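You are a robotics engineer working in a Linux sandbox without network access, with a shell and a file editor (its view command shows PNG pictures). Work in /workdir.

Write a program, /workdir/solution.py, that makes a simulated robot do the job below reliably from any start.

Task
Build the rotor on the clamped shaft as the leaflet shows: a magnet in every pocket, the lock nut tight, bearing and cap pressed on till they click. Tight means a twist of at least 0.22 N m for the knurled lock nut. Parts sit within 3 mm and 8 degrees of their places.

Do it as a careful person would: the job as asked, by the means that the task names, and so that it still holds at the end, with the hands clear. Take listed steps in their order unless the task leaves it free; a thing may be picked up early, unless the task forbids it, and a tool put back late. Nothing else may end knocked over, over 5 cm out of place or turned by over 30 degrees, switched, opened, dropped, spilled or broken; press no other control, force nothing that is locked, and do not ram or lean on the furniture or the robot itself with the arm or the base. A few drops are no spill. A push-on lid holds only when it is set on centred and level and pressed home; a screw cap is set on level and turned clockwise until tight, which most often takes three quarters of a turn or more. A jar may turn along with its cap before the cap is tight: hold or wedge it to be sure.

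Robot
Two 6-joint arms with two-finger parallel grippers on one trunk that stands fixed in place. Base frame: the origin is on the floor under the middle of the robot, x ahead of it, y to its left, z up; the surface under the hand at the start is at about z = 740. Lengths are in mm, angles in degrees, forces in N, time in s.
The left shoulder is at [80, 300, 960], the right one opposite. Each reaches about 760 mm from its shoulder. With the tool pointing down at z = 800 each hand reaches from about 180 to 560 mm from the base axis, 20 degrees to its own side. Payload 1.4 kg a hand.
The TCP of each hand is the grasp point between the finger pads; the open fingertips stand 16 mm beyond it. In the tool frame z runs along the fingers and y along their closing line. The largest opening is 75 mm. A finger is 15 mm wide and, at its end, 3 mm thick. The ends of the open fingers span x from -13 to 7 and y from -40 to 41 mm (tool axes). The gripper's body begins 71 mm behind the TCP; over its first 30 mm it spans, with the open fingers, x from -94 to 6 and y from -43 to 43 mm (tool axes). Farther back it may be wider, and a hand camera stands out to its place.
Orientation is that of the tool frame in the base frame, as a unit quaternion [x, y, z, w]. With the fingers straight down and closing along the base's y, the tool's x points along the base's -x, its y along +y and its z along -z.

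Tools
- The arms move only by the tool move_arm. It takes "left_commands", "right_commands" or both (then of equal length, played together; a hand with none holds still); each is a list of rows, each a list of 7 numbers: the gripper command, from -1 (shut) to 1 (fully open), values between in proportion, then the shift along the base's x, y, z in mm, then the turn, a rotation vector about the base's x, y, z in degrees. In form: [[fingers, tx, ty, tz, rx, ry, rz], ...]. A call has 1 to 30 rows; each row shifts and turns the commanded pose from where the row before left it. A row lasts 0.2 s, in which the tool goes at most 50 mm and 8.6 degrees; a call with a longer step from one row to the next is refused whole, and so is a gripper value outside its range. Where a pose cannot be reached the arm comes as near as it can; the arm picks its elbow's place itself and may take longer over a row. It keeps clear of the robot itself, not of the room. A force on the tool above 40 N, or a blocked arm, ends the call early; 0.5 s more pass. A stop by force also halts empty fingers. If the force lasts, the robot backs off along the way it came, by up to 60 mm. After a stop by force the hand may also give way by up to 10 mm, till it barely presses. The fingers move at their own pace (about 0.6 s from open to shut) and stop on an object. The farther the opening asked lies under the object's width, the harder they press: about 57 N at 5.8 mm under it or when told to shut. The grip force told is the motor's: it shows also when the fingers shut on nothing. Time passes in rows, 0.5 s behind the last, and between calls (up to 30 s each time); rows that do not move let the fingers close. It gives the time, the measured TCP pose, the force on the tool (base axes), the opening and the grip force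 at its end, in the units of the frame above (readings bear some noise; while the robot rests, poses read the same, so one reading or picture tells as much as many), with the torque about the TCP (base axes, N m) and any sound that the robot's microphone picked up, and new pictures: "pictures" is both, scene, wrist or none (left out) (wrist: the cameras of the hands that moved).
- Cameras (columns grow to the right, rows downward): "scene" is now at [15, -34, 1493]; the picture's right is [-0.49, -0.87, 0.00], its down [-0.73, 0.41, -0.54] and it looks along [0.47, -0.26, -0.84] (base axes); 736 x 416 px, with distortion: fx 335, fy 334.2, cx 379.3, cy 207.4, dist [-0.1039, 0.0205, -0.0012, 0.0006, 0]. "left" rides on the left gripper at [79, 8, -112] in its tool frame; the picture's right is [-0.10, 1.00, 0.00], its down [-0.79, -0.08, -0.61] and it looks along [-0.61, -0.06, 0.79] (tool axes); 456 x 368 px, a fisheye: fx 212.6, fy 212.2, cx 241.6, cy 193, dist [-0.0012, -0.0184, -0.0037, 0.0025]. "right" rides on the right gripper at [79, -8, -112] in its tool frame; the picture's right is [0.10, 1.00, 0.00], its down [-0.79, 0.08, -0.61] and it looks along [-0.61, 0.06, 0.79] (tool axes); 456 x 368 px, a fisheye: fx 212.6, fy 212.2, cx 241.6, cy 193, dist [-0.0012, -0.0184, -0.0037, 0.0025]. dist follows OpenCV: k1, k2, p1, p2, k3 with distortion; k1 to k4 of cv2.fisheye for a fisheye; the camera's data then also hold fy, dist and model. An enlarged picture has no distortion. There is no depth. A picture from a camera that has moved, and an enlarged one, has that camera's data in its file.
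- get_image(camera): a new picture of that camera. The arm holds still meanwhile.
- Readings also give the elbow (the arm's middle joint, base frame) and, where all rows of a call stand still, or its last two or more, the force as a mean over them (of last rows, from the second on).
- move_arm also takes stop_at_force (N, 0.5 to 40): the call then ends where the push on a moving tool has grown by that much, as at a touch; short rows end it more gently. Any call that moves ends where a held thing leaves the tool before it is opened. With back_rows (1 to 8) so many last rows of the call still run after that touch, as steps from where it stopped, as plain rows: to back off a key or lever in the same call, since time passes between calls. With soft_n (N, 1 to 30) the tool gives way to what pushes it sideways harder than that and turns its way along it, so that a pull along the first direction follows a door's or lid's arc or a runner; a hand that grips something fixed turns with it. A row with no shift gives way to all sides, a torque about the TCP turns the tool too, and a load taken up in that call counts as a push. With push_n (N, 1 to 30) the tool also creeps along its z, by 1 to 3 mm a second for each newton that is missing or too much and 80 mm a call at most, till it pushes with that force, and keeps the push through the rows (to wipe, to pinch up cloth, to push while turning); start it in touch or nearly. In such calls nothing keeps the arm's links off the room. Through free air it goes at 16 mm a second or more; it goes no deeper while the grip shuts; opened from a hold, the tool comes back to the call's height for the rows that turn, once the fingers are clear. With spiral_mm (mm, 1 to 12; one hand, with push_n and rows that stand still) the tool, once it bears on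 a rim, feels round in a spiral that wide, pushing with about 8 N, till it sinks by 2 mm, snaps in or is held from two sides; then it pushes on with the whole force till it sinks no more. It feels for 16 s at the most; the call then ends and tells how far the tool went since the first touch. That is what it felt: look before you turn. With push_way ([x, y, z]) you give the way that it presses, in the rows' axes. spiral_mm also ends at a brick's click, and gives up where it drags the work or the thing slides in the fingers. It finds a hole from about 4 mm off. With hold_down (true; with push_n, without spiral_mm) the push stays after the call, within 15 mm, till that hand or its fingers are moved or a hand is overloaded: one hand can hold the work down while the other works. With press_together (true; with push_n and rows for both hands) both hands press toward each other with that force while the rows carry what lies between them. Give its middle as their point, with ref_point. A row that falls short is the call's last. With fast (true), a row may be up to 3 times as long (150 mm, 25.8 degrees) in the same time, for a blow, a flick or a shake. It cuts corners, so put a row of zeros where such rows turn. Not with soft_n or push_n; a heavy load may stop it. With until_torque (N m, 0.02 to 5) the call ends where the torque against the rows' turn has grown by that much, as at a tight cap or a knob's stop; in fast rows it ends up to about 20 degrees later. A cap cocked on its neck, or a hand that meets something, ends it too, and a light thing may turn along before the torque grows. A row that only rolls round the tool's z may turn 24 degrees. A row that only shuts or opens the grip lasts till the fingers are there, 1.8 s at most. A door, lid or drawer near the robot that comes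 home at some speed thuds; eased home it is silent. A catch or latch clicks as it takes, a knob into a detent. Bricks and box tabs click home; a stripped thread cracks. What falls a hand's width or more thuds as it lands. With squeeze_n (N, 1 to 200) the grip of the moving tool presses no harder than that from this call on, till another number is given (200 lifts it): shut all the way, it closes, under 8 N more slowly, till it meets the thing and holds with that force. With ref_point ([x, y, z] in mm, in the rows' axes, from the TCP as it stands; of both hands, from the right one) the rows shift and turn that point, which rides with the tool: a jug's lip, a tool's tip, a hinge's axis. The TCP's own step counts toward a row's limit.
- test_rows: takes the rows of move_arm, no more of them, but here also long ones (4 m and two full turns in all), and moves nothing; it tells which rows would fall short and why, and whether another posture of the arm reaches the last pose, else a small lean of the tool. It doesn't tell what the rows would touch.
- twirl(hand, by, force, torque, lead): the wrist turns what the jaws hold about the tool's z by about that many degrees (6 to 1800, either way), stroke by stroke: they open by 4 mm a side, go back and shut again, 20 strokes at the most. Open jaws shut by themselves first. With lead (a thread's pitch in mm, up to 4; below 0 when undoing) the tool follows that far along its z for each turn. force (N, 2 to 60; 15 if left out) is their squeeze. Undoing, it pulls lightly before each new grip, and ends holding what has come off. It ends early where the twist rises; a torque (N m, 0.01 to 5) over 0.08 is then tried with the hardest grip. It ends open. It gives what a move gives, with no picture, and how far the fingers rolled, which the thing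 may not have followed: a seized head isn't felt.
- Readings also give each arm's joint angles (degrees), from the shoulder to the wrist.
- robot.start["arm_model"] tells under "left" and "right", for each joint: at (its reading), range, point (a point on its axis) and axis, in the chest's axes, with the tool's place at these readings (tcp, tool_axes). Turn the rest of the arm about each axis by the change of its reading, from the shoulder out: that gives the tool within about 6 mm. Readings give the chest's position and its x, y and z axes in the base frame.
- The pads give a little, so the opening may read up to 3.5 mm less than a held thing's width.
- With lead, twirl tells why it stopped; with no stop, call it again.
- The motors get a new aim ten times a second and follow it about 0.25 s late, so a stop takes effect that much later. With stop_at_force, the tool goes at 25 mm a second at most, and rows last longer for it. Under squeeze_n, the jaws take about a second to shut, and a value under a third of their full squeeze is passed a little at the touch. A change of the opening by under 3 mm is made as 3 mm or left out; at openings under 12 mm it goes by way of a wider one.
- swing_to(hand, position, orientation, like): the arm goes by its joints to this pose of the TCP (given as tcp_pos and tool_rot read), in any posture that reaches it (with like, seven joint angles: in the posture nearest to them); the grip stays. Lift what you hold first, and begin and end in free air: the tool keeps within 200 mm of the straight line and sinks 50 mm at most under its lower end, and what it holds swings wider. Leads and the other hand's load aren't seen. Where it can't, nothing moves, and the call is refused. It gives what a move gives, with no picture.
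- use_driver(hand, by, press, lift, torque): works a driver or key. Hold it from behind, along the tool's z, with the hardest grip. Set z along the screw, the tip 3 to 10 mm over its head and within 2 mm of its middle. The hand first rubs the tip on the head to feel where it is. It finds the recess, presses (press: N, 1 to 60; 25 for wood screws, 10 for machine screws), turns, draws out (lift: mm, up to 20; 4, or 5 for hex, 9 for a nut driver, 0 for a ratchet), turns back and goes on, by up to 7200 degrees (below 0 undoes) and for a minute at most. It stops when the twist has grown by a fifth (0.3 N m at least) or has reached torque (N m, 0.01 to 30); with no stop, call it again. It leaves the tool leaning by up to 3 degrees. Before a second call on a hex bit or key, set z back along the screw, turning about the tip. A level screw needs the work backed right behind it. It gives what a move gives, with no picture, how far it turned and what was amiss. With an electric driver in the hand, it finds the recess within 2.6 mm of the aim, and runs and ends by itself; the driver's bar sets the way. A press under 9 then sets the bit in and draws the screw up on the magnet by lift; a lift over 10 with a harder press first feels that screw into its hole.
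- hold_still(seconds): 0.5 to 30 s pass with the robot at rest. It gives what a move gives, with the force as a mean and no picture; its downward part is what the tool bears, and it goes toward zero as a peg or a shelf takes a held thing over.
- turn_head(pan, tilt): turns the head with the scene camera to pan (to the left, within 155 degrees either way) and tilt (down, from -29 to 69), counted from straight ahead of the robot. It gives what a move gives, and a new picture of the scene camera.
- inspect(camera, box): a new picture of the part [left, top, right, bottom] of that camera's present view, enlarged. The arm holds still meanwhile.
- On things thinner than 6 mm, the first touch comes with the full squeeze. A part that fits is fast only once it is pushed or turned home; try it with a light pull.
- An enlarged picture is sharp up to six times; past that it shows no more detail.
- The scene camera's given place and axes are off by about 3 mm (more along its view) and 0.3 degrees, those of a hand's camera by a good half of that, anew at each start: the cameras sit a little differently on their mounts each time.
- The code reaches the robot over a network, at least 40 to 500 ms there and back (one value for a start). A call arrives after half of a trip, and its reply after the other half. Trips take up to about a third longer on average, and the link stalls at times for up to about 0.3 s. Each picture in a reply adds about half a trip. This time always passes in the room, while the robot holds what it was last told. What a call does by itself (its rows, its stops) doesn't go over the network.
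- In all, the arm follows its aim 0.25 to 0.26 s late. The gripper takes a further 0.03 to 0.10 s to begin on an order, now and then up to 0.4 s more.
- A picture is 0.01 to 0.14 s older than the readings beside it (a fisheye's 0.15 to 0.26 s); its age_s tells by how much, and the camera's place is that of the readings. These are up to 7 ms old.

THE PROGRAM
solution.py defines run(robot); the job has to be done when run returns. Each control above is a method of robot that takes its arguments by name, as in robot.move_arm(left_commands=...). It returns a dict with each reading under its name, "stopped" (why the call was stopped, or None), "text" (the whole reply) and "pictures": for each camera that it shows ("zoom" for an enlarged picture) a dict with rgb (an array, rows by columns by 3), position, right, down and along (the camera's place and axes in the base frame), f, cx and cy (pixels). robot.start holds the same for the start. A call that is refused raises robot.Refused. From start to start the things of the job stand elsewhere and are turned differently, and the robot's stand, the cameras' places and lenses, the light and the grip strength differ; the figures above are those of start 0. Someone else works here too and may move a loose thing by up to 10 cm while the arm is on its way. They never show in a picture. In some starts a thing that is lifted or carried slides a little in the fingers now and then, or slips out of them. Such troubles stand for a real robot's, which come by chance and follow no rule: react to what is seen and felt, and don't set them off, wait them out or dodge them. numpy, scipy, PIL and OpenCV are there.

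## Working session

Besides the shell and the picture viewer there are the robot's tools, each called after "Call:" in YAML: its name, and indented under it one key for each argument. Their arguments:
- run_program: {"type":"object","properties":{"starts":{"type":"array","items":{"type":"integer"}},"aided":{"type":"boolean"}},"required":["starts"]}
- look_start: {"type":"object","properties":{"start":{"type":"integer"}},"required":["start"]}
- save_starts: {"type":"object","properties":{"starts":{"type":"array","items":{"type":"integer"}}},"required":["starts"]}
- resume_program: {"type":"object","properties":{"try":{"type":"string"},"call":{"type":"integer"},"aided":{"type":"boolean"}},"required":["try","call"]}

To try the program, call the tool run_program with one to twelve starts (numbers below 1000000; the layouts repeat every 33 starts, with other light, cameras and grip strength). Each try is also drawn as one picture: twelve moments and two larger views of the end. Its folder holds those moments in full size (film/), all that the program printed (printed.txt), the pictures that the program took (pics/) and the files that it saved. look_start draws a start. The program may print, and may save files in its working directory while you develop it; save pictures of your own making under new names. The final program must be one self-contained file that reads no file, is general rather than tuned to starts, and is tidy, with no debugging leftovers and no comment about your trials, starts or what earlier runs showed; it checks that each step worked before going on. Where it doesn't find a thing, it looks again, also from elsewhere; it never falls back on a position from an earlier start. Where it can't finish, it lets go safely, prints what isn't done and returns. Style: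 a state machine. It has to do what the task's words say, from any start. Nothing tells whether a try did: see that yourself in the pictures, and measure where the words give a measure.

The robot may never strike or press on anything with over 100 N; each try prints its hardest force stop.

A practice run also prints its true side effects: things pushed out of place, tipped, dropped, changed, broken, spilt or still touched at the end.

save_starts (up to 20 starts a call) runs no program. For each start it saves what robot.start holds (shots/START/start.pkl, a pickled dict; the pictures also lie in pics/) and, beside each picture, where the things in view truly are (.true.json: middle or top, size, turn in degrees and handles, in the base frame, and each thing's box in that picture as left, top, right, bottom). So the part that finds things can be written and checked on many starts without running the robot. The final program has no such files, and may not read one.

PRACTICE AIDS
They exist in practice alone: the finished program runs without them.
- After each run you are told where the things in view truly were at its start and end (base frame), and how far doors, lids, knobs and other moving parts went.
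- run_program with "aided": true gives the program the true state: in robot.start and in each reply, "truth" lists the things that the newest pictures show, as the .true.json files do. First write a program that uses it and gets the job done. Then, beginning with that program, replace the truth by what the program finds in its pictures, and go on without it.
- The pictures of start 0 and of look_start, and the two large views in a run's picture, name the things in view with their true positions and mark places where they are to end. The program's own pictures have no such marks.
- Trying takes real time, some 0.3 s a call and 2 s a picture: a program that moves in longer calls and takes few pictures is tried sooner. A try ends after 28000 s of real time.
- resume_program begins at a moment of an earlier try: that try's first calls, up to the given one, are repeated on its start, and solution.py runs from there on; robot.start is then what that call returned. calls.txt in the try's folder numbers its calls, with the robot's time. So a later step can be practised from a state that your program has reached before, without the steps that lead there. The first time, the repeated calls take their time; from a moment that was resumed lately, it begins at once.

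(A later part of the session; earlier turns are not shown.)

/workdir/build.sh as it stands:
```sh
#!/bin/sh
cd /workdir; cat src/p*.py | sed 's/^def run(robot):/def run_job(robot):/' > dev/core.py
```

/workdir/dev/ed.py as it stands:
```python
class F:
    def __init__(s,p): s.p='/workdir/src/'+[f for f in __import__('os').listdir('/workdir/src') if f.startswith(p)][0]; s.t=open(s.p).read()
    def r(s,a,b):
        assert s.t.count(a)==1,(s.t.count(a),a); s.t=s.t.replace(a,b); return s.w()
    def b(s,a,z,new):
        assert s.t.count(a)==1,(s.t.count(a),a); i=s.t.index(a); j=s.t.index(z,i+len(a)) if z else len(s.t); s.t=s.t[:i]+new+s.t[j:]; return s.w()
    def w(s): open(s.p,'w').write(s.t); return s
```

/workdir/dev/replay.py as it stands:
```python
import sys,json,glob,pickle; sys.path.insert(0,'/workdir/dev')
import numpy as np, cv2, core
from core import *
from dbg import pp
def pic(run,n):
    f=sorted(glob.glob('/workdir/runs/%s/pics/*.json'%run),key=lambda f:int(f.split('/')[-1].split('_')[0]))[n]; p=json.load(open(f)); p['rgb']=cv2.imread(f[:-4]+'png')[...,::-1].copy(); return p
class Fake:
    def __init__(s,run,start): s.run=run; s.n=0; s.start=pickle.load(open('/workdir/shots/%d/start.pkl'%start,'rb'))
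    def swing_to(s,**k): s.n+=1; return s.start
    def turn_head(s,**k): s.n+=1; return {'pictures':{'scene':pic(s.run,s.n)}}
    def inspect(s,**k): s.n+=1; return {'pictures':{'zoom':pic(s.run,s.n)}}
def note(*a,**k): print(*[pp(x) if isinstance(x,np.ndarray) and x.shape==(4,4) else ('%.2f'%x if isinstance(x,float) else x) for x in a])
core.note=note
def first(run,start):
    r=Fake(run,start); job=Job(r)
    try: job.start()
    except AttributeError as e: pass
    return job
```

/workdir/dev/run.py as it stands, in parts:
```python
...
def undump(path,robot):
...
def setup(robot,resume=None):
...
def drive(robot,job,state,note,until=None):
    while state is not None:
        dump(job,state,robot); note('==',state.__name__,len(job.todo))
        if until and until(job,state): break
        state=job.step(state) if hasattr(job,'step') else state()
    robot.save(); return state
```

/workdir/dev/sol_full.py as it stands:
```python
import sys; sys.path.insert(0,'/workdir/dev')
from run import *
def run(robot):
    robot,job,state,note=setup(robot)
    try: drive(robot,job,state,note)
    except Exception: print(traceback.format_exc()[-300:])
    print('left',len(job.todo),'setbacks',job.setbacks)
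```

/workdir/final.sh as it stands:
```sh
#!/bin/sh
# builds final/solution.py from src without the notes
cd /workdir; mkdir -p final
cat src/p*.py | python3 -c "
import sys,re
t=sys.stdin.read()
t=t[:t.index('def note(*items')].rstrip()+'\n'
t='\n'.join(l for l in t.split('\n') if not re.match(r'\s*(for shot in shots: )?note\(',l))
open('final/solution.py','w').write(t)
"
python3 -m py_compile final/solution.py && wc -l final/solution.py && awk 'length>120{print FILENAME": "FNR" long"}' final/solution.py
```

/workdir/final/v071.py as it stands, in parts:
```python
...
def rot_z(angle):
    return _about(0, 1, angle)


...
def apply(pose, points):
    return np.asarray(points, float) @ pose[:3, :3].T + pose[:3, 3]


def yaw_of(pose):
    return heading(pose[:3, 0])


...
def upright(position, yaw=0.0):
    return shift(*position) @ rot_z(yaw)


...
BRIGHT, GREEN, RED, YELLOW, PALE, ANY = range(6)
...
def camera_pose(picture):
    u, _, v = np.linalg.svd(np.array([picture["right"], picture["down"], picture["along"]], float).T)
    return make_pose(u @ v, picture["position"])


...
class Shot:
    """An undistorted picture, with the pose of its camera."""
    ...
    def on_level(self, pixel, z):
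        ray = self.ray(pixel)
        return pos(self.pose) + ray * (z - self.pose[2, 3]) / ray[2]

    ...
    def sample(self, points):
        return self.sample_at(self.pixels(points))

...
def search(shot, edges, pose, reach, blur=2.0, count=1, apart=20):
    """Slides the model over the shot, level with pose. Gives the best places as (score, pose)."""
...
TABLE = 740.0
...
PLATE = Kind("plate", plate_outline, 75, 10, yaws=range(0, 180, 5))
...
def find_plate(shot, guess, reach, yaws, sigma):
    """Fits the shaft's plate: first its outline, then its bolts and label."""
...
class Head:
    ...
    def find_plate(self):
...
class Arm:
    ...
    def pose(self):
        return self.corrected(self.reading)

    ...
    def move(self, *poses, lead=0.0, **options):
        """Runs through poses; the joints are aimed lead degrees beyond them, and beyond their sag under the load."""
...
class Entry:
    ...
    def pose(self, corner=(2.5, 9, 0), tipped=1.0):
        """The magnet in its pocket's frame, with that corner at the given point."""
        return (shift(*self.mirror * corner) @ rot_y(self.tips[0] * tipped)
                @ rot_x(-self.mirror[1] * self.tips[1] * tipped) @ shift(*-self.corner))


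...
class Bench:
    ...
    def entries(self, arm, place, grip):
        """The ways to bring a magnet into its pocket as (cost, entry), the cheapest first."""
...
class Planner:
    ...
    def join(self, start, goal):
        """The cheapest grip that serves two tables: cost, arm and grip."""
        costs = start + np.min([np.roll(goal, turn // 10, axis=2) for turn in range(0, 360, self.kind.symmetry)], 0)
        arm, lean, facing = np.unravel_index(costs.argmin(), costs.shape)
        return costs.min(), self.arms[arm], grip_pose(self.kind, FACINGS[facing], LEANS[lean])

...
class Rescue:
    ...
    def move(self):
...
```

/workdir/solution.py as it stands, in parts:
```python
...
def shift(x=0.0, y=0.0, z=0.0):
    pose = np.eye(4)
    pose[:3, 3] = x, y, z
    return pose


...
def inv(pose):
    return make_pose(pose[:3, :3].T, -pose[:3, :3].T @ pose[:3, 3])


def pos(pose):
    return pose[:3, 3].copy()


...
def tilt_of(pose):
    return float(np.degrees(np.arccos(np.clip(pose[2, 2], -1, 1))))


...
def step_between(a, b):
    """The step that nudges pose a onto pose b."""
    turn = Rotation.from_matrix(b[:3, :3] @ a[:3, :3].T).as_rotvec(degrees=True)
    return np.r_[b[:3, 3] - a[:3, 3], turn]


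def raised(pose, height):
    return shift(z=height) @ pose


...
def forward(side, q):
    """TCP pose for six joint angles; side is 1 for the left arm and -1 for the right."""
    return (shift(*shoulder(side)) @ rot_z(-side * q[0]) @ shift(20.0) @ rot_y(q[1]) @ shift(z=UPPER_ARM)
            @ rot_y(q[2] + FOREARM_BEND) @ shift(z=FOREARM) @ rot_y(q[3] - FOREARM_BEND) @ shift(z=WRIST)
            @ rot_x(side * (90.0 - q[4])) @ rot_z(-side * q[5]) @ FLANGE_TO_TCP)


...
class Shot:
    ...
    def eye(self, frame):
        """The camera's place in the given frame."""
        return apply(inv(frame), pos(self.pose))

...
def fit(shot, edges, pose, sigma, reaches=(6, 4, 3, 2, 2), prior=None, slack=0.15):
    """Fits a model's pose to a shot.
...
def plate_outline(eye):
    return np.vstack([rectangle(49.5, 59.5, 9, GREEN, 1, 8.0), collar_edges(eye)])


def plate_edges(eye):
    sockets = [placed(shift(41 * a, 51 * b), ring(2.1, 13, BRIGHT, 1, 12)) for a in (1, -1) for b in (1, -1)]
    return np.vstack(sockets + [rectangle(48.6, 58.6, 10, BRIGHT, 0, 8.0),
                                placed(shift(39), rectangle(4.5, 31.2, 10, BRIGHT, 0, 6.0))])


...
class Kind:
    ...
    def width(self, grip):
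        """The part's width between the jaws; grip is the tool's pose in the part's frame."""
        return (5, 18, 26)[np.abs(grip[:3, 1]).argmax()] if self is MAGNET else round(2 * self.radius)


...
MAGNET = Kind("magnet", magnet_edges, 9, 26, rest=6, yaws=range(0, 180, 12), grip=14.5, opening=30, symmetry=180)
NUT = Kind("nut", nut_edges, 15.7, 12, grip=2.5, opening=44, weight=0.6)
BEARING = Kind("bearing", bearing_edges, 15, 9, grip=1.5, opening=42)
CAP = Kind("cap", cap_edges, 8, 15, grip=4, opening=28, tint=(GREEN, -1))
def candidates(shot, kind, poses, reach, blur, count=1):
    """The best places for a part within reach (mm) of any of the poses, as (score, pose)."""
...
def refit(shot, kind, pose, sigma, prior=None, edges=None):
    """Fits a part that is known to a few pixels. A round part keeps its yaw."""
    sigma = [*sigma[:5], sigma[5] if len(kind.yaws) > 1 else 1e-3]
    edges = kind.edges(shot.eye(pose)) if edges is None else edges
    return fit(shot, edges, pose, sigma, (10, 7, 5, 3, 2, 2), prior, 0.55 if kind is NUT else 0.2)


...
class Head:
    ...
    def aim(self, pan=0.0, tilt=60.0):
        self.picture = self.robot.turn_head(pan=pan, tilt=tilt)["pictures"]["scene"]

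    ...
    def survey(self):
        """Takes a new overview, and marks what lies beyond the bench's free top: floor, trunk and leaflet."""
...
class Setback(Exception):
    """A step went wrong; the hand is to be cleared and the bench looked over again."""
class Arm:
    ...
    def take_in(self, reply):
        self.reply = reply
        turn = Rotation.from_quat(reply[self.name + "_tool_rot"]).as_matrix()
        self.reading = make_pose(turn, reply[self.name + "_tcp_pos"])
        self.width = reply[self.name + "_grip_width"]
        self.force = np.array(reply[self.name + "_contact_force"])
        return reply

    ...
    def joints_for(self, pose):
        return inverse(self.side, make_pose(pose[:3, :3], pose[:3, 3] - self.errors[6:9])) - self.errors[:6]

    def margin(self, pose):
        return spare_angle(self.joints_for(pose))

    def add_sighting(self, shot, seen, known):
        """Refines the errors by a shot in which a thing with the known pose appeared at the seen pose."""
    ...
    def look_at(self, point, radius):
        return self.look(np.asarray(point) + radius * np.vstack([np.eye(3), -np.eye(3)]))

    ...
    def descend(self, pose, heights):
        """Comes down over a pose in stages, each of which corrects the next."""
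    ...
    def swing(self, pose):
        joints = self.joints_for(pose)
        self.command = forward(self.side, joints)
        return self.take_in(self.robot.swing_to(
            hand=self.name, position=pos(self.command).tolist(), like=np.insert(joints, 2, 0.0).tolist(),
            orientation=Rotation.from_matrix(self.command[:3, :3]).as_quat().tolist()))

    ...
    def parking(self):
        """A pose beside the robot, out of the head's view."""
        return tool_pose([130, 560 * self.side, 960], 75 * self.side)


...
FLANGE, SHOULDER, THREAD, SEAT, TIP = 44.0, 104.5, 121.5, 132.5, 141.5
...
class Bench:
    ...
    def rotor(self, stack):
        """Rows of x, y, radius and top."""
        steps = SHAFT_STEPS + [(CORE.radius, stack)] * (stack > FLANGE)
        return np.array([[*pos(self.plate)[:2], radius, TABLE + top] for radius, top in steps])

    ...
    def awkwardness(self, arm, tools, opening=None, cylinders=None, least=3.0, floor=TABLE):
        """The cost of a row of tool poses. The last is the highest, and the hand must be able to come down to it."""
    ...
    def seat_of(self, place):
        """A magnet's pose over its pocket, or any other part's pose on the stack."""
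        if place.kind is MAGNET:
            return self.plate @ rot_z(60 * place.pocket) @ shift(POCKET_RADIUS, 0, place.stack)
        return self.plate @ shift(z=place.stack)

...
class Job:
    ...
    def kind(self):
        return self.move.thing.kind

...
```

View /tmp/m.png

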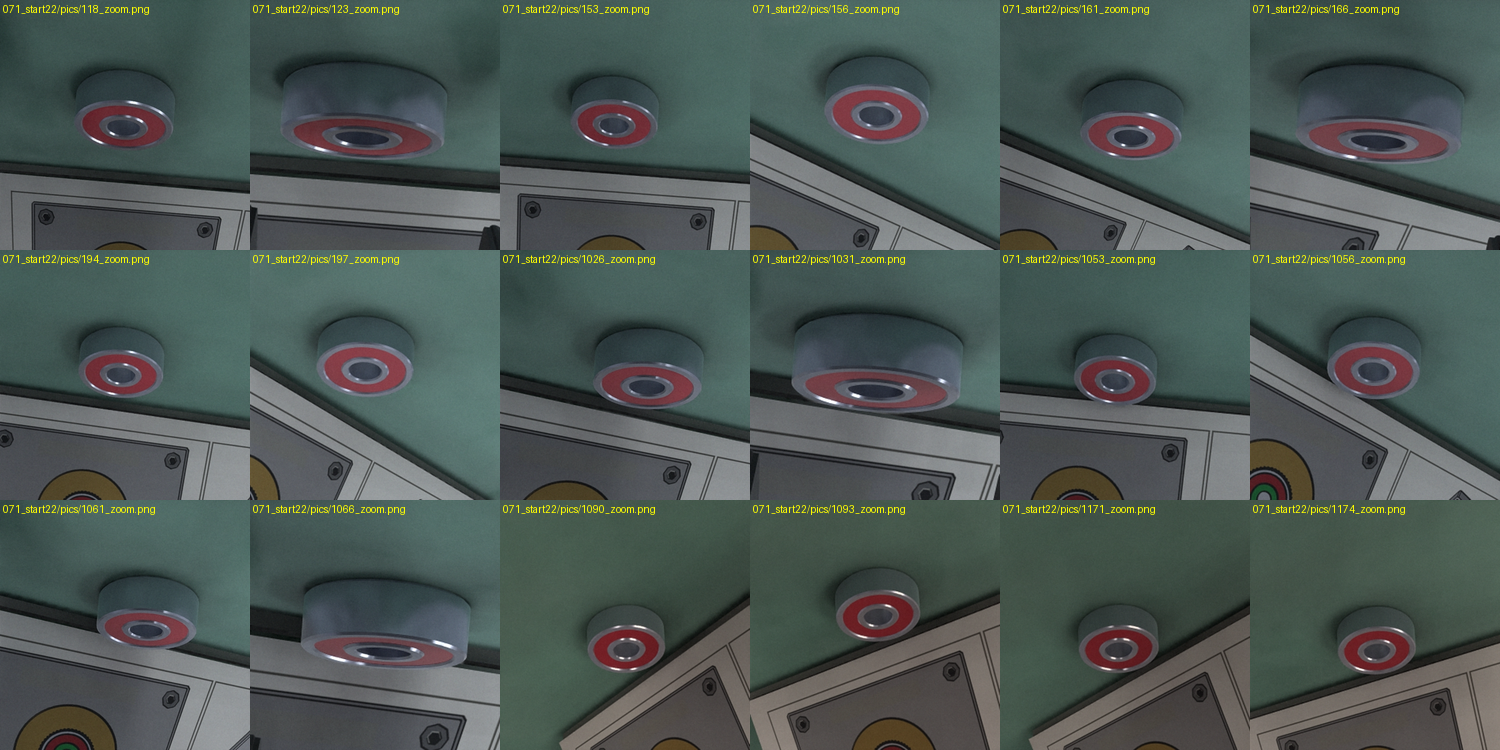

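```bash
cd /workdir; ls -d runs/*/pics | wc -l; sed -n '/^def drive/,$p' dev/run.py | cut -c1-200; cat > /tmp/tl.py <<'E'
import sys; sys.path.insert(0,'/workdir/dev')
from replay import *
core.note=lambda *a,**k:None
from multiprocessing import Pool
def busy(shot,plate):
    pts=[[x,y,10] for x in (38,39,40) for y in np.arange(-26,26,0.5)]
    return np.median(np.abs(np.diff(shot.sample(apply(plate,pts))[:,BRIGHT])))
def one(run):
    try:
        p=pic(run,13); s=Shot(p,camera_pose(p))
        g=upright(s.on_level([s.width/2,s.height/2],TABLE))
        m=find_plate(s,g,14,PLATE.yaws,[5,5,.3,.1,.1,5])
        return run,round(m.share,2),round(yaw_of(m.pose)),round(float(busy(s,m.pose)),3),round(float(busy(s,m.pose@rot_z(180))),3)
    except Exception as e: return run,str(e)[:30]
runs=[d.split('/')[-2] for d in sorted(glob.glob('/workdir/runs/0[67]*/pics'))][-80:]
R=Pool(2).map(one,runs)
ok=[r for r in R if len(r)==5 and r[1]>.45]
print(len(R),len(ok)); print(sorted(ok,key=lambda r:r[3]/r[4])[:8]); print(max(r[4] for r in ok if r[3]>r[4]), [r for r in R if r not in ok][:8])
E
time python3 /tmp/tl.py
```

```text
141
def drive(robot,job,state,note,until=None):
    while state is not None:
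        dump(job,state,robot); note('==',state.__name__,len(job.todo))
        if until and until(job,state): break
        state=job.step(state) if hasattr(job,'step') else state()
    robot.save(); return state
70 68
[('071_start23', np.float64(0.81), 0, 0.005, 0.188), ('069_start175', np.float64(0.94), -135, 0.128, 0.007), ('066_start46', np.float64(0.98), -180, 0.146, 0.007), ('069_start113', np.float64(0.97), -180, 0.142, 0.006), ('067_start75', np.float64(0.96), 180, 0.106, 0.004), ('071_start22', np.float64(0.97), 180, 0.108, 0.004), ('069_start100', np.float64(0.98), -180, 0.136, 0.005), ('064_start52', np.float64(0.95), -180, 0.164, 0.006)]
0.007 [('061_start10', 'list index out of range'), ('062_start10', np.float64(0.02), 34, 0.007, 0.007)]
real	0m11.997s
user	0m21.274s
sys	0m1.706s
```

```bash
cd /workdir; python3 - <<'E'
import sys; sys.path.insert(0,'dev')
from ed import F
f=F('p3')
f.b('def find_plate(shot, guess','def refit(shot','''def lettering(shot, plate):
    """From 0 to 1: how plainly there is print where the plate's label should be."""
    points = [[x, y, 10] for x in (38, 39, 40) for y in np.arange(-26, 26, 0.5)]
    return min(15 * np.median(np.abs(np.diff(shot.sample(apply(plate, points))[:, BRIGHT]))), 1.0)


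def find_plate(shot, guess, reach, yaws, sigma):
    """Fits the shaft's plate: first its outline, then its bolts and label. The label marks its front."""
    _, pose = candidates(shot, PLATE, [guess @ rot_z(yaw) for yaw in yaws], reach, 3.0)[0]
    rough = fit(shot, plate_outline(shot.eye(pose)), pose, sigma, (14, 10, 7, 5, 3)).pose
    matches = [fit(shot, plate_edges(None), rough @ shift(z=z) @ rot_z(turn), sigma, (5, 4, 3, 2, 2))
               for turn in (0, 180) for z in (0, -2, 2)]
    return max(matches, key=lambda match: match.share + 0.4 * lettering(shot, match.pose))


''')
f=F('p5')
f.r("""        middle, good = apply(plate, [0, 0, 10]), 0
""","""        middle, self.errors, self.sightings = apply(plate, [0, 0, 10]), np.zeros(15), []
""")
f.r("""            if match.share > 0.65:
                self.add_sighting(shot, match.pose, plate)
                good += 1
        return good >= 3
""","""            if match.share > 0.65 and np.linalg.norm(step_between(plate, match.pose)[3:]) < 30:
                self.add_sighting(shot, match.pose, plate)
        return len(self.sightings) >= 3
""")
f.b("    def swing(self, pose):","    def set_jaws","""    def swing_aside(self):
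        \"\"\"Parks the hand, from whatever posture the arm is in.\"\"\"
        if np.linalg.norm(pos(self.pose()) - pos(self.parking())) > 60:
            joints = self.joints_for(self.parking())
            self.command = forward(self.side, joints)
            self.take_in(self.robot.swing_to(
                hand=self.name, position=pos(self.command).tolist(), like=np.insert(joints, 2, 0.0).tolist(),
                orientation=Rotation.from_matrix(self.command[:3, :3]).as_quat().tolist()))

""")
f=F('p7')
f.r("arm.swing(arm.parking())","arm.swing_aside()")
f.r("""        self.head.aim()
        for pan in (-8, 8, 0):
            self.head.survey()
            plate = self.head.find_plate()
            note("plate", plate.share)
            if plate.share > 0.45:
                break
            self.head.aim(pan)
        else:
            raise Setback("the shaft is not to be seen")
""","""        self.head.aim(pan=(0, -8, 8)[self.setbacks % 3])
        self.head.survey()
        plate = self.head.find_plate()
        note("plate", plate.share, plate.pose)
        if plate.share < 0.45:
            raise Setback("the shaft is not to be seen")
""")
f.r("""        self.arms, self.ready = fit_arms, True
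""","""        self.arms, self.ready, self.setbacks = fit_arms, True, 0
""")
f.r("""            arm.descend(thing.pose @ grip, (6, 0))
""","""            arm.descend(thing.pose @ grip, (6, 0))
            note("atgrip", inv(thing.pose @ grip) @ arm.pose(), arm.force, arm.sag, arm.margin(arm.pose()), shot=arm.look_at(thing.middle, 40) if DEBUG else None)
""")
f.r("def note(*items, **things):\n    pass","def note(*items, **things):\n    pass\n\n\nDEBUG = False")
E
./build.sh; cat > dev/sol_part.py <<'E'
import sys; sys.path.insert(0,'/workdir/dev')
from run import *
def run(robot):
    core.DEBUG=True
    robot,job,state,note=setup(robot)
    try: drive(robot,job,state,note,lambda j,s:j.arranged or j.setbacks>2)
    except Exception: print(traceback.format_exc()[-300:])
    print('left',len(job.todo),'setbacks',job.setbacks)
E
cp dev/sol_part.py solution.py
```

```text
(no output)
```

Call:
run_program:
  starts: [22,23]

```text
start 22: the program ran to its end; ended at 392 s after 123 calls; force stops 0; side effects: none; picture: runs/073_start22/film.png
truly, at the start (base frame, mm): balance disc middle [520.0, -99.0, 759.0], turned -90.0 degrees; rotor core middle [242.0, -183.0, 753.0], turned 39.0 degrees; magnet block middle [393.0, 328.0, 759.0], turned -112.0 degrees; magnet block middle [376.0, 285.0, 759.0], turned -112.0 degrees; magnet block middle [359.0, 243.0, 759.0], turned -112.0 degrees; magnet block middle [342.0, 200.0, 759.0], turned -112.0 degrees; magnet block middle [444.0, 307.0, 759.0], turned -112.0 degrees; magnet block middle [427.0, 264.0, 759.0], turned -112.0 degrees; balance disc middle [520.0, -194.0, 759.0], turned -90.0 degrees; rotor core middle [618.0, -161.0, 753.0], turned 11.0 degrees; magnet block middle [410.0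, 222.0, 759.0], turned -112.0 degrees; magnet block middle [393.0, 179.0, 759.0], turned -112.0 degrees; magnet block middle [495.0, 286.0, 759.0], turned -112.0 degrees; magnet block middle [478.0, 244.0, 759.0], turned -112.0 degrees; magnet block middle [461.0, 201.0, 759.0], turned -112.0 degrees; magnet block middle [444.0, 159.0, 759.0], turned -112.0 degrees
truly, at the end (base frame, mm): balance disc middle [520.0, -99.0, 759.0], turned -90.0 degrees; rotor core middle [242.0, -183.0, 753.0], turned 39.0 degrees; magnet block middle [393.0, 328.0, 759.0], turned -112.0 degrees; magnet block middle [376.0, 285.0, 759.0], turned -112.0 degrees; magnet block middle [359.0, 243.0, 759.0], turned -112.0 degrees; magnet block middle [342.0, 200.0, 759.0], turned -112.0 degrees; magnet block middle [444.0, 307.0, 759.0], turned -112.0 degrees; magnet block middle [427.0, 264.0, 759.0], turned -112.0 degrees; balance disc middle [520.0, -194.0, 759.0], turned -90.0 degrees; rotor core middle [261.0, -14.0, 753.0], turned 150.0 degrees; magnet block middle [410.0, 222.0, 759.0], turned -112.0 degrees; magnet block middle [393.0, 179.0, 759.0], turned -112.0 degrees; magnet block middle [495.0, 286.0, 759.0], turned -112.0 degrees; magnet block middle [478.0, 244.0, 759.0], turned -112.0 degrees; magnet block middle [461.0, 201.0, 759.0], turned -112.0 degrees; magnet block middle [444.0, 159.0, 759.0], turned -112.0 degrees
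left 19 setbacks 0

start 23: the program ran to its end; ended at 300 s after 102 calls; force stops 0; side effects: none; picture: runs/073_start23/film.png
truly, at the start (base frame, mm): balance disc middle [521.0, -236.0, 759.0], turned -90.0 degrees; rotor core middle [536.0, -5.0, 753.0], turned -44.0 degrees; magnet block middle [458.0, 266.0, 759.0], turned -121.0 degrees; magnet block middle [434.0, 227.0, 759.0], turned -121.0 degrees; magnet block middle [411.0, 188.0, 759.0], turned -121.0 degrees; magnet block middle [387.0, 148.0, 759.0], turned -121.0 degrees; magnet block middle [505.0, 238.0, 759.0], turned -121.0 degrees; magnet block middle [481.0, 198.0, 759.0], turned -121.0 degrees; balance disc middle [521.0, -331.0, 759.0], turned -90.0 degrees; rotor core middle [605.0, -106.0, 753.0], turned 96.0 degrees; magnet block middle [458.0, 159.0, 759.0], turned -121.0 degrees; magnet block middle [434.0, 120.0, 759.0], turned -121.0 degrees; magnet block middle [552.0, 209.0, 759.0], turned -121.0 degrees; magnet block middle [528.0, 170.0, 759.0], turned -121.0 degrees; magnet block middle [505.0, 130.0, 759.0], turned -121.0 degrees; magnet block middle [481.0, 91.0, 759.0], turned -121.0 degrees
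truly, at the end (base frame, mm): balance disc middle [521.0, -236.0, 759.0], turned -90.0 degrees; rotor core middle [536.0, -5.0, 753.0], turned -44.0 degrees; magnet block middle [458.0, 266.0, 759.0], turned -121.0 degrees; magnet block middle [434.0, 227.0, 759.0], turned -121.0 degrees; magnet block middle [411.0, 188.0, 759.0], turned -121.0 degrees; magnet block middle [387.0, 148.0, 759.0], turned -121.0 degrees; magnet block middle [505.0, 238.0, 759.0], turned -121.0 degrees; magnet block middle [481.0, 198.0, 759.0], turned -121.0 degrees; balance disc middle [521.0, -331.0, 759.0], turned -90.0 degrees; rotor core middle [311.0, 55.0, 753.0], turned 150.0 degrees; magnet block middle [458.0, 159.0, 759.0], turned -121.0 degrees; magnet block middle [434.0, 120.0, 759.0], turned -121.0 degrees; magnet block middle [552.0, 209.0, 759.0], turned -121.0 degrees; magnet block middle [528.0, 170.0, 759.0], turned -121.0 degrees; magnet block middle [505.0, 130.0, 759.0], turned -121.0 degrees; magnet block middle [481.0, 91.0, 759.0], turned -121.0 degrees
left 19 setbacks 1
```

```bash
cd /workdir; for s in 22 23; do echo == $s; grep -E " (plan|see|atgrip|grip|SETBACK|held|down|plate) " runs/073_start$s/notes.txt | cut -c1-190; done
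```

```text
== 22
15 plate 0.96 [459.6 69.0 742.3 y179.9 t-0.1,-0.0]
49 plan core 5.50 right [-1.4 -4.0 27.7 y-110.0 t8.3,22.8] [625.1 -164.3 740.3 y-79.3 t-0.6,0.2] None True
53 see core 1.00 [-0.4 -4.7 -0.4 y-0.5 t-0.1,0.6]
57 see core 1.00 [-1.7 -1.0 0.4 y0.1 t-0.0,-0.0]
60 atgrip [1.0 -0.3 0.9 y-0.1 t0.1,-0.1] [-1.2 -0.2  0.8] [ 0.16  0.25  0.22 -0.21 -0.29  0.25] 24.73
61 grip 57.30 [-0.5 -0.0 -1.6 y0.0 t0.0,0.0] [-0.9 -1.   0.3]
64 held 1.00 [0.3 -1.1 -0.5 y0.1 t-0.2,0.0]
70 down [261.5 -19.1 743.2 y60.0 t0.5,-0.2] 742.91
74 plan nut 11.00 right [-6.6 -2.4 18.8 y-160.0 t38.1,13.9] [725.7 -176.8 740.1 y0.0 t0.1,-0.1] None True
77 see nut 1.00 [-6.8 0.2 -0.1 y-0.0 t0.2,0.4]
82 see nut 1.00 [-2.6 1.5 -1.4 y-0.0 t0.1,0.1]
85 atgrip [0.1 0.7 0.1 y-0.2 t-0.0,-0.3] [ 0.9 -0.5  0. ] [-0.05  0.71 -0.21 -0.13  0.15  0.2 ] 18.92
86 grip 29.70 [-0.1 -0.1 -0.9 y0.0 t0.0,0.0] [-5.  -1.1 -0.3]
89 held 0.94 [1.4 1.1 0.8 y-0.0 t-0.4,-0.6]
94 down [313.6 70.3 745.3 y20.0 t-1.2,-1.7] 744.79
98 plan bearing 12.38 right [-7.7 0.0 17.1 y180.0 t43.9,0.0] [682.6 -33.0 740.1 y0.0 t-0.6,0.0] None True
101 see bearing 0.96 [-8.4 -0.0 1.6 y-0.0 t0.4,-0.1]
107 see bearing 0.86 [-1.9 1.4 -0.2 y-0.0 t0.6,-0.1]
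110 atgrip [2.6 -0.3 1.3 y-0.2 t0.4,-0.2] [-2.5 -1.6  0.3] [-0.04  0.3   0.35 -0.86 -0.09 -0.05] 20.84
111 grip 28.20 [-0.5 -0.2 -2.5 y0.0 t0.0,0.0] [-2.3 -1.6  0.5]
114 held 0.71 [0.2 -0.6 -0.8 y0.0 t0.1,-0.0]
119 down [351.7 -52.1 744.2 y-0.1 t-1.6,-1.0] 743.69
123 plan disc 2.24 right [-2.7 3.2 12.2 y130.0 t15.6,-18.5] [525.7 -196.0 758.5 y0.0 t-0.1,0.1] None False
== 23
15 plate 0.81 [445.5 -30.9 739.9 y-179.8 t0.1,0.0]
49 plan core 5.64 right [-4.2 0.0 27.7 y180.0 t24.2,0.0] [593.6 -106.4 739.7 y6.1 t0.7,-0.1] None True
53 see core 0.20 [0.5 19.0 0.1 y63.8 t-0.7,0.2]
53 SETBACK the core is not where it was
80 plan core 6.53 right [-5.4 -2.0 27.2 y-160.0 t30.9,11.2] [610.9 -19.7 741.4 y8.1 t-0.0,-0.0] None True
82 see core 1.00 [0.9 2.5 -0.2 y0.1 t-0.2,-0.0]
86 see core 1.00 [-0.1 0.7 0.3 y0.0 t-0.0,-0.0]
89 atgrip [1.1 -0.0 0.6 y0.2 t0.2,-0.1] [-0.5 -0.7 -0.2] [ 0.07  0.66 -0.5  -0.02 -0.09 -0.14] 18.35
90 grip 57.40 [-0.2 0.0 -0.9 y0.0 t0.0,0.0] [-0.1  0.1  1.2]
93 held 1.00 [-0.6 -0.2 -0.4 y-0.0 t-0.0,-0.0]
98 down [299.9 54.5 742.4 y60.2 t-0.1,-0.6] 742.15
102 plan disc 0.96 right [0.6 -1.6 11.9 y-70.0 t-3.4,9.3] [509.6 -235.1 758.6 y0.0 t-0.1,0.1] None False
```

```bash
cd /workdir; python3 - <<'E'
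import sys; sys.path.insert(0,'/workdir/dev')
from run import *
ims=[]
for n in ('0107_see','0110_atgrip','0114_held','0085_atgrip'):
    im=cv2.imread('runs/073_start22/sh/%s.jpg'%n); ims.append(cv2.resize(im,(450,450)))
cv2.imwrite('/tmp/m.png',np.hstack(ims))
E
grep -E "^(10[3-9]|11[0-3]) " runs/073_start22/log.txt | cut -c1-170; grep -hE " (plan (bearing|nut|cap)) " runs/06[5-9]_*/notes.txt runs/070*/notes.txt | awk '{gsub("t","",$10); split($10,a,","); l=sqrt(a[1]^2+a[2]^2); c[$3" "int(l/5+.5)*5]++} END{for(k in c) printf "%s:%d, ",k,c[k]}'; echo; grep -h "missed" runs/06[5-9]_*/notes.txt runs/070*/notes.txt | cut -d' ' -f2- | sort | uniq -c
```

```text
103 t335 move_ r n2 g0.12 [4.4, 2.4, -4.7, 0.8, -0.9, -0.1]  p[664.4, -23.3, 808.5] F[0.7, 0.4, -0.1] T[-0.03, -0.01, 0.01] w40.8 
104 t336 move_ r n2 g0.12 [-1.6, -1.0, -8.4, -0.5, 0.8, 0.1]  p[664.6, -23.6, 805.2] F[1.1, 0.6, -0.3] T[0.01, 0.0, 0.01] w40.8 
105 t337 move_ r n2 g0.12 [-1.7, -0.8, -5.7, -0.3, 0.3, 0.1]  p[664.3, -25.2, 799.2] F[5.2, 3.8, -1.6] T[-0.08, 0.05, 0.01] w40.8 
106 t338 move_ r n3 g0.12 [-1.4, 0.6, -12.9, -0.3, 0.0, 0.1]  p[661.9, -23.6, 785.9] F[-0.4, 0.0, -0.4] T[-0.02, 0.0, 0.02] w40.8 
108 t340 move_ r n3 g0.12 [-1.1, 0.8, -8.1, 0.1, 0.3, 0.0]  p[661.1, -22.5, 778.2] F[1.8, 1.5, 0.2] T[-0.03, 0.02, 0.03] w40.8 
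109 t341 move_ r n3 g0.12 [-0.0, -0.4, -6.3, 0.1, 0.2, -0.1]  p[660.5, -23.2, 768.9] F[-2.5, -1.6, 0.3] T[-0.01, 0.0, -0.03] w40.8 
111 t342 move_ r n1 g-1.00 [0.0, 0.0, 0.0, 0.0, 0.0, 0.0]  p[660.7, -23.1, 769.3] F[-2.3, -1.6, 0.5] T[0.0, 0.0, -0.02] w28.2 
112 t343 move_ r n5 g-1.00 [0.5, 0.3, 37.7, 0.1, -0.2, 0.0]  p[658.2, -24.3, 794.7] F[2.6, 1.3, -1.0] T[0.0, -0.03, 0.0] w28.2 
113 t345 move_ r n7 g-1.00 [-4.6, -2.4, 141.5, 1.1, -2.8, 0.0]  p[655.5, -25.4, 941.3] F[2.1, 1.2, -1.1] T[-0.01, -0.03, -0.02] w28.2 
nut 35:1, bearing 15:12, bearing 25:2, bearing 35:1, cap 10:16, cap 20:10, cap 30:3, nut 5:5, cap 40:1, nut 10:17, nut 20:10, cap 15:14, cap 25:4, bearing 10:22, nut 30:7, bearing 20:9, cap 5:1, cap 45:9, nut 15:7, nut 25:4, 
     18 SETBACK the grip on the magnet missed
      1 SETBACK the grip on the nut missed
```

View /tmp/m.png

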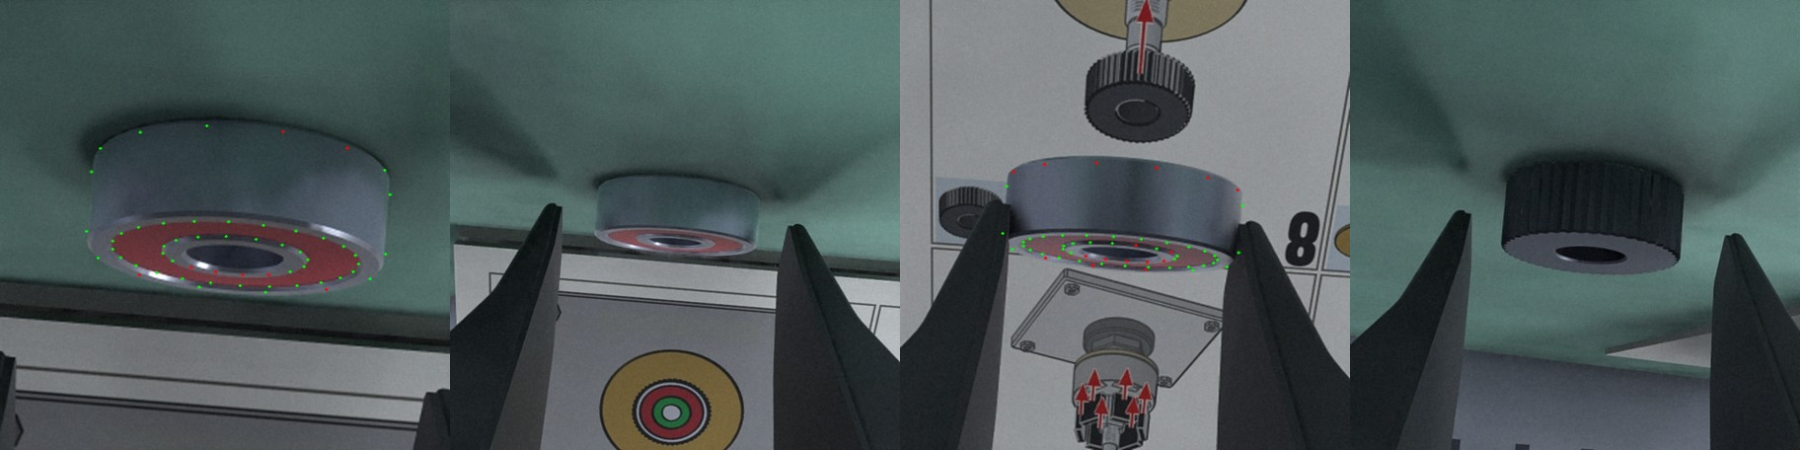

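```bash
cd /workdir; python3 - <<'E'
import re,glob,numpy as np
rows=[];finals=[]
for d in sorted(glob.glob('runs/06[5-9]_*/notes.txt')+glob.glob('runs/070*/notes.txt')):
    L=open(d).read().split('\n'); seq=[]; last=None; pend=None; state=''
    for l in L:
        w=l.split()
        if len(w)<2: continue
        if w[1]=='==': state=w[2]
        if w[1]=='core' and float(w[2])>.4:
            y=float(re.search(r'y(-?[\d.]+)',l).group(1))
            if state=='check_pocket' and pend: rows.append((*pend,y)); seq.append('%+d%s>%.1f'%(pend[1],'f' if pend[2]<9 else 'e',y)); pend=None
            last=y
        if w[1]=='over' and state=='insert_magnet': pend=(last,int(float(w[-1])),float(w[-3]))
        if w[1]=='seated' and w[2]=='core' and state=='line_up' or (w[1]=='seated' and w[2]=='core' and state=='slide_on'):
            y=float(re.search(r'y(-?[\d.]+)',l).group(1)); finals.append(y); seq.append('[%.1f]'%y)
    if '070' in d and len(rows)%2==0 or 'start110' in d: print(d[5:17],' '.join(seq))
R=np.array(rows); print(len(R))
for m in (1,-1):
  for f in (0,1):
    s=R[(R[:,1]==m)&((R[:,2]<9)==f)]
    if len(s): print(m,'face' if f else 'edge',len(s),'change pct',np.percentile(s[:,3]-s[:,0],[5,25,50,75,95]).round(1),'end',np.percentile(s[:,3],[0,5,50,95,100]).round(1))
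print(np.percentile(np.abs(finals),[50,75,90,97,100]).round(1))
E
```

```text
070_start110 +1e>2.0 +1e>4.0 -1e>4.0 +1e>3.8 +1e>4.7 +1e>5.4 [5.4] -1e>-1.0 -1e>-1.4 +1e>0.4 +1e>1.1 +1e>2.1 +1e>2.8 [2.9]
573
1 edge 267 change pct [0.4 0.8 1.1 1.6 2.2] end [-3.9 -1.8  1.   3.9  5.5]
1 face 72 change pct [0.4 0.7 1.1 1.6 2.5] end [-5.5 -2.4  0.9  4.   6.5]
-1 edge 204 change pct [-2.3 -1.7 -1.4 -0.9 -0.3] end [-4.8 -4.  -1.2  2.2  4.6]
-1 face 30 change pct [-2.6 -1.9 -1.5 -1.1 -0.4] end [-6.8 -5.9 -0.6  2.3  2.7]
[1.8 2.9 3.9 5.  6.7]
```

```bash
cd /workdir; cat > /tmp/te.py <<'E'
import sys; sys.path.insert(0,'/workdir/dev')
from run import *
import glob
class R: pass
for run in ('070_start110','070_start105','070_start103','070_start142','070_start107','070_start112'):
    out=[]
    for l in open('/workdir/runs/%s/notes.txt'%run):
        if '== insert_magnet' in l:
            job,_=undump('/workdir/runs/%s/st/%s.pkl'%(run,l.split()[0]),R())
            e=job.bench.entries(job.arm,job.move.place,inv(job.held))
            d={int(x.mirror[1]):c for c,x in e}
            out.append('%.1f/%.1f'%(d[1],d[-1]))
    print(run,' '.join(out))
E
python3 /tmp/te.py
```

```text
070_start110 0.3/0.3 0.3/3.7 5.2/1.1 0.8/0.8 2.5/2.5 2.5/2.6 1.2/1.1 1.8/0.2 0.8/0.8 1.0/2.6 1.8/2.0 1.9/1.9
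070_start105 4.0/1.5 1.6/2.2 2.5/2.3 2.3/2.3 2.0/2.0 1.7/1.7 1.7/1.7 6.8/0.1 1.5/1.5 1.5/1.5 1.3/1.3 inf/2.4 2.5/inf
070_start103 2.5/2.3 2.5/2.2 2.7/inf 2.4/inf inf/3.1 2.0/0.0 5.7/0.0 0.9/0.9 0.9/inf inf/1.0 0.9/0.9 1.3/inf
070_start142 4.4/0.9 0.4/0.4 1.1/inf 2.5/2.4 inf/0.7 1.5/1.5 0.6/2.5 1.3/0.7 2.2/0.6 1.7/1.7 2.2/2.2 0.4/0.5
070_start107 2.5/2.3 2.0/2.0 2.6/2.6 8.0/1.8 2.5/2.5 inf/5.3 inf/1.6 1.0/1.0 1.3/1.3 2.1/2.1 2.1/inf inf/1.7
070_start112 4.7/0.6 1.8/3.3 inf/1.6 1.5/7.4 2.5/2.5 2.4/2.4 inf/1.1 0.9/2.8 1.9/1.9 1.3/1.3 1.2/1.2 1.4/1.4
```

```bash
cd /workdir; python3 - <<'E'
import sys; sys.path.insert(0,'dev')
from ed import F
f=F('p7')
f.r("""            note("atgrip", inv(thing.pose @ grip) @ arm.pose(), arm.force, arm.sag, arm.margin(arm.pose()), shot=arm.look_at(thing.middle, 40) if DEBUG else None)
""","""            if kind in (NUT, BEARING, CAP) and (self.setbacks or tilt_of(grip) < 147):
                arm.move(raised(thing.pose @ grip @ shift(z=2), -3), speed=15.0)
                note("deeper", inv(thing.pose) @ arm.pose() @ shift(6.5, 0, 16.5), arm.force)
""")
f.r("def note(*items, **things):\n    pass\n\n\nDEBUG = False","def note(*items, **things):\n    pass")
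f.r('''"""Grips the thing and lifts it. For a fallen one the fingertips feel down to what it lies on."""''',
'''"""Grips the thing and lifts it.

        The fingertips feel down to what it lies on if it has fallen, or if it is low and has to be taken aslant.
        """''')
f.r("""            return self.bench.seat_of(place), 0.0
""","""            return self.bench.seat_of(place), 0.0
        self.bench.drift = yaw_of(inv(guess) @ match.pose)
""")
f.r("""            self.bench.stack = place.stack + place.kind.height
""","""            self.bench.stack, self.bench.drift = place.stack + place.kind.height, 0.0
""")
f=F('p6')
f.r("""        self.stack = FLANGE
""","""        self.stack, self.drift = FLANGE, 0.0
""")
f.r('''"""What stands on the bench, as upright cylinders, and the leaflet as a wall that leans back."""''',
'''"""What stands on the bench, as upright cylinders, and the leaflet as a wall that leans back.

    stack is the rotor's height so far, and drift is how far its top core is turned within its play on the shaft.
    """''')
f.r('''"""The ways to bring a magnet into its pocket as (cost, entry), the cheapest first."""''',
'''"""The ways to bring a magnet into its pocket as (cost, entry), the cheapest first.

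        The leading corner turns the core a little, so the way that turns it back is preferred.
        """''')
f.r("""            options.append((self.awkwardness(arm, tools, MAGNET.width(grip), self.rotor(place.stack), 1.0), entry))
""","""            cost = self.awkwardness(arm, tools, MAGNET.width(grip), self.rotor(place.stack), 1.0)
            options.append((cost + max(0.0, self.drift * entry.mirror[1]), entry))
""")
E
./build.sh; ./final.sh; python dev/lint.py; cp dev/sol_full.py solution.py
```

```text
2313 final/solution.py
unused: []
plate_edges {'eye'}
core_edges {'eye'}
undefined: set()
```

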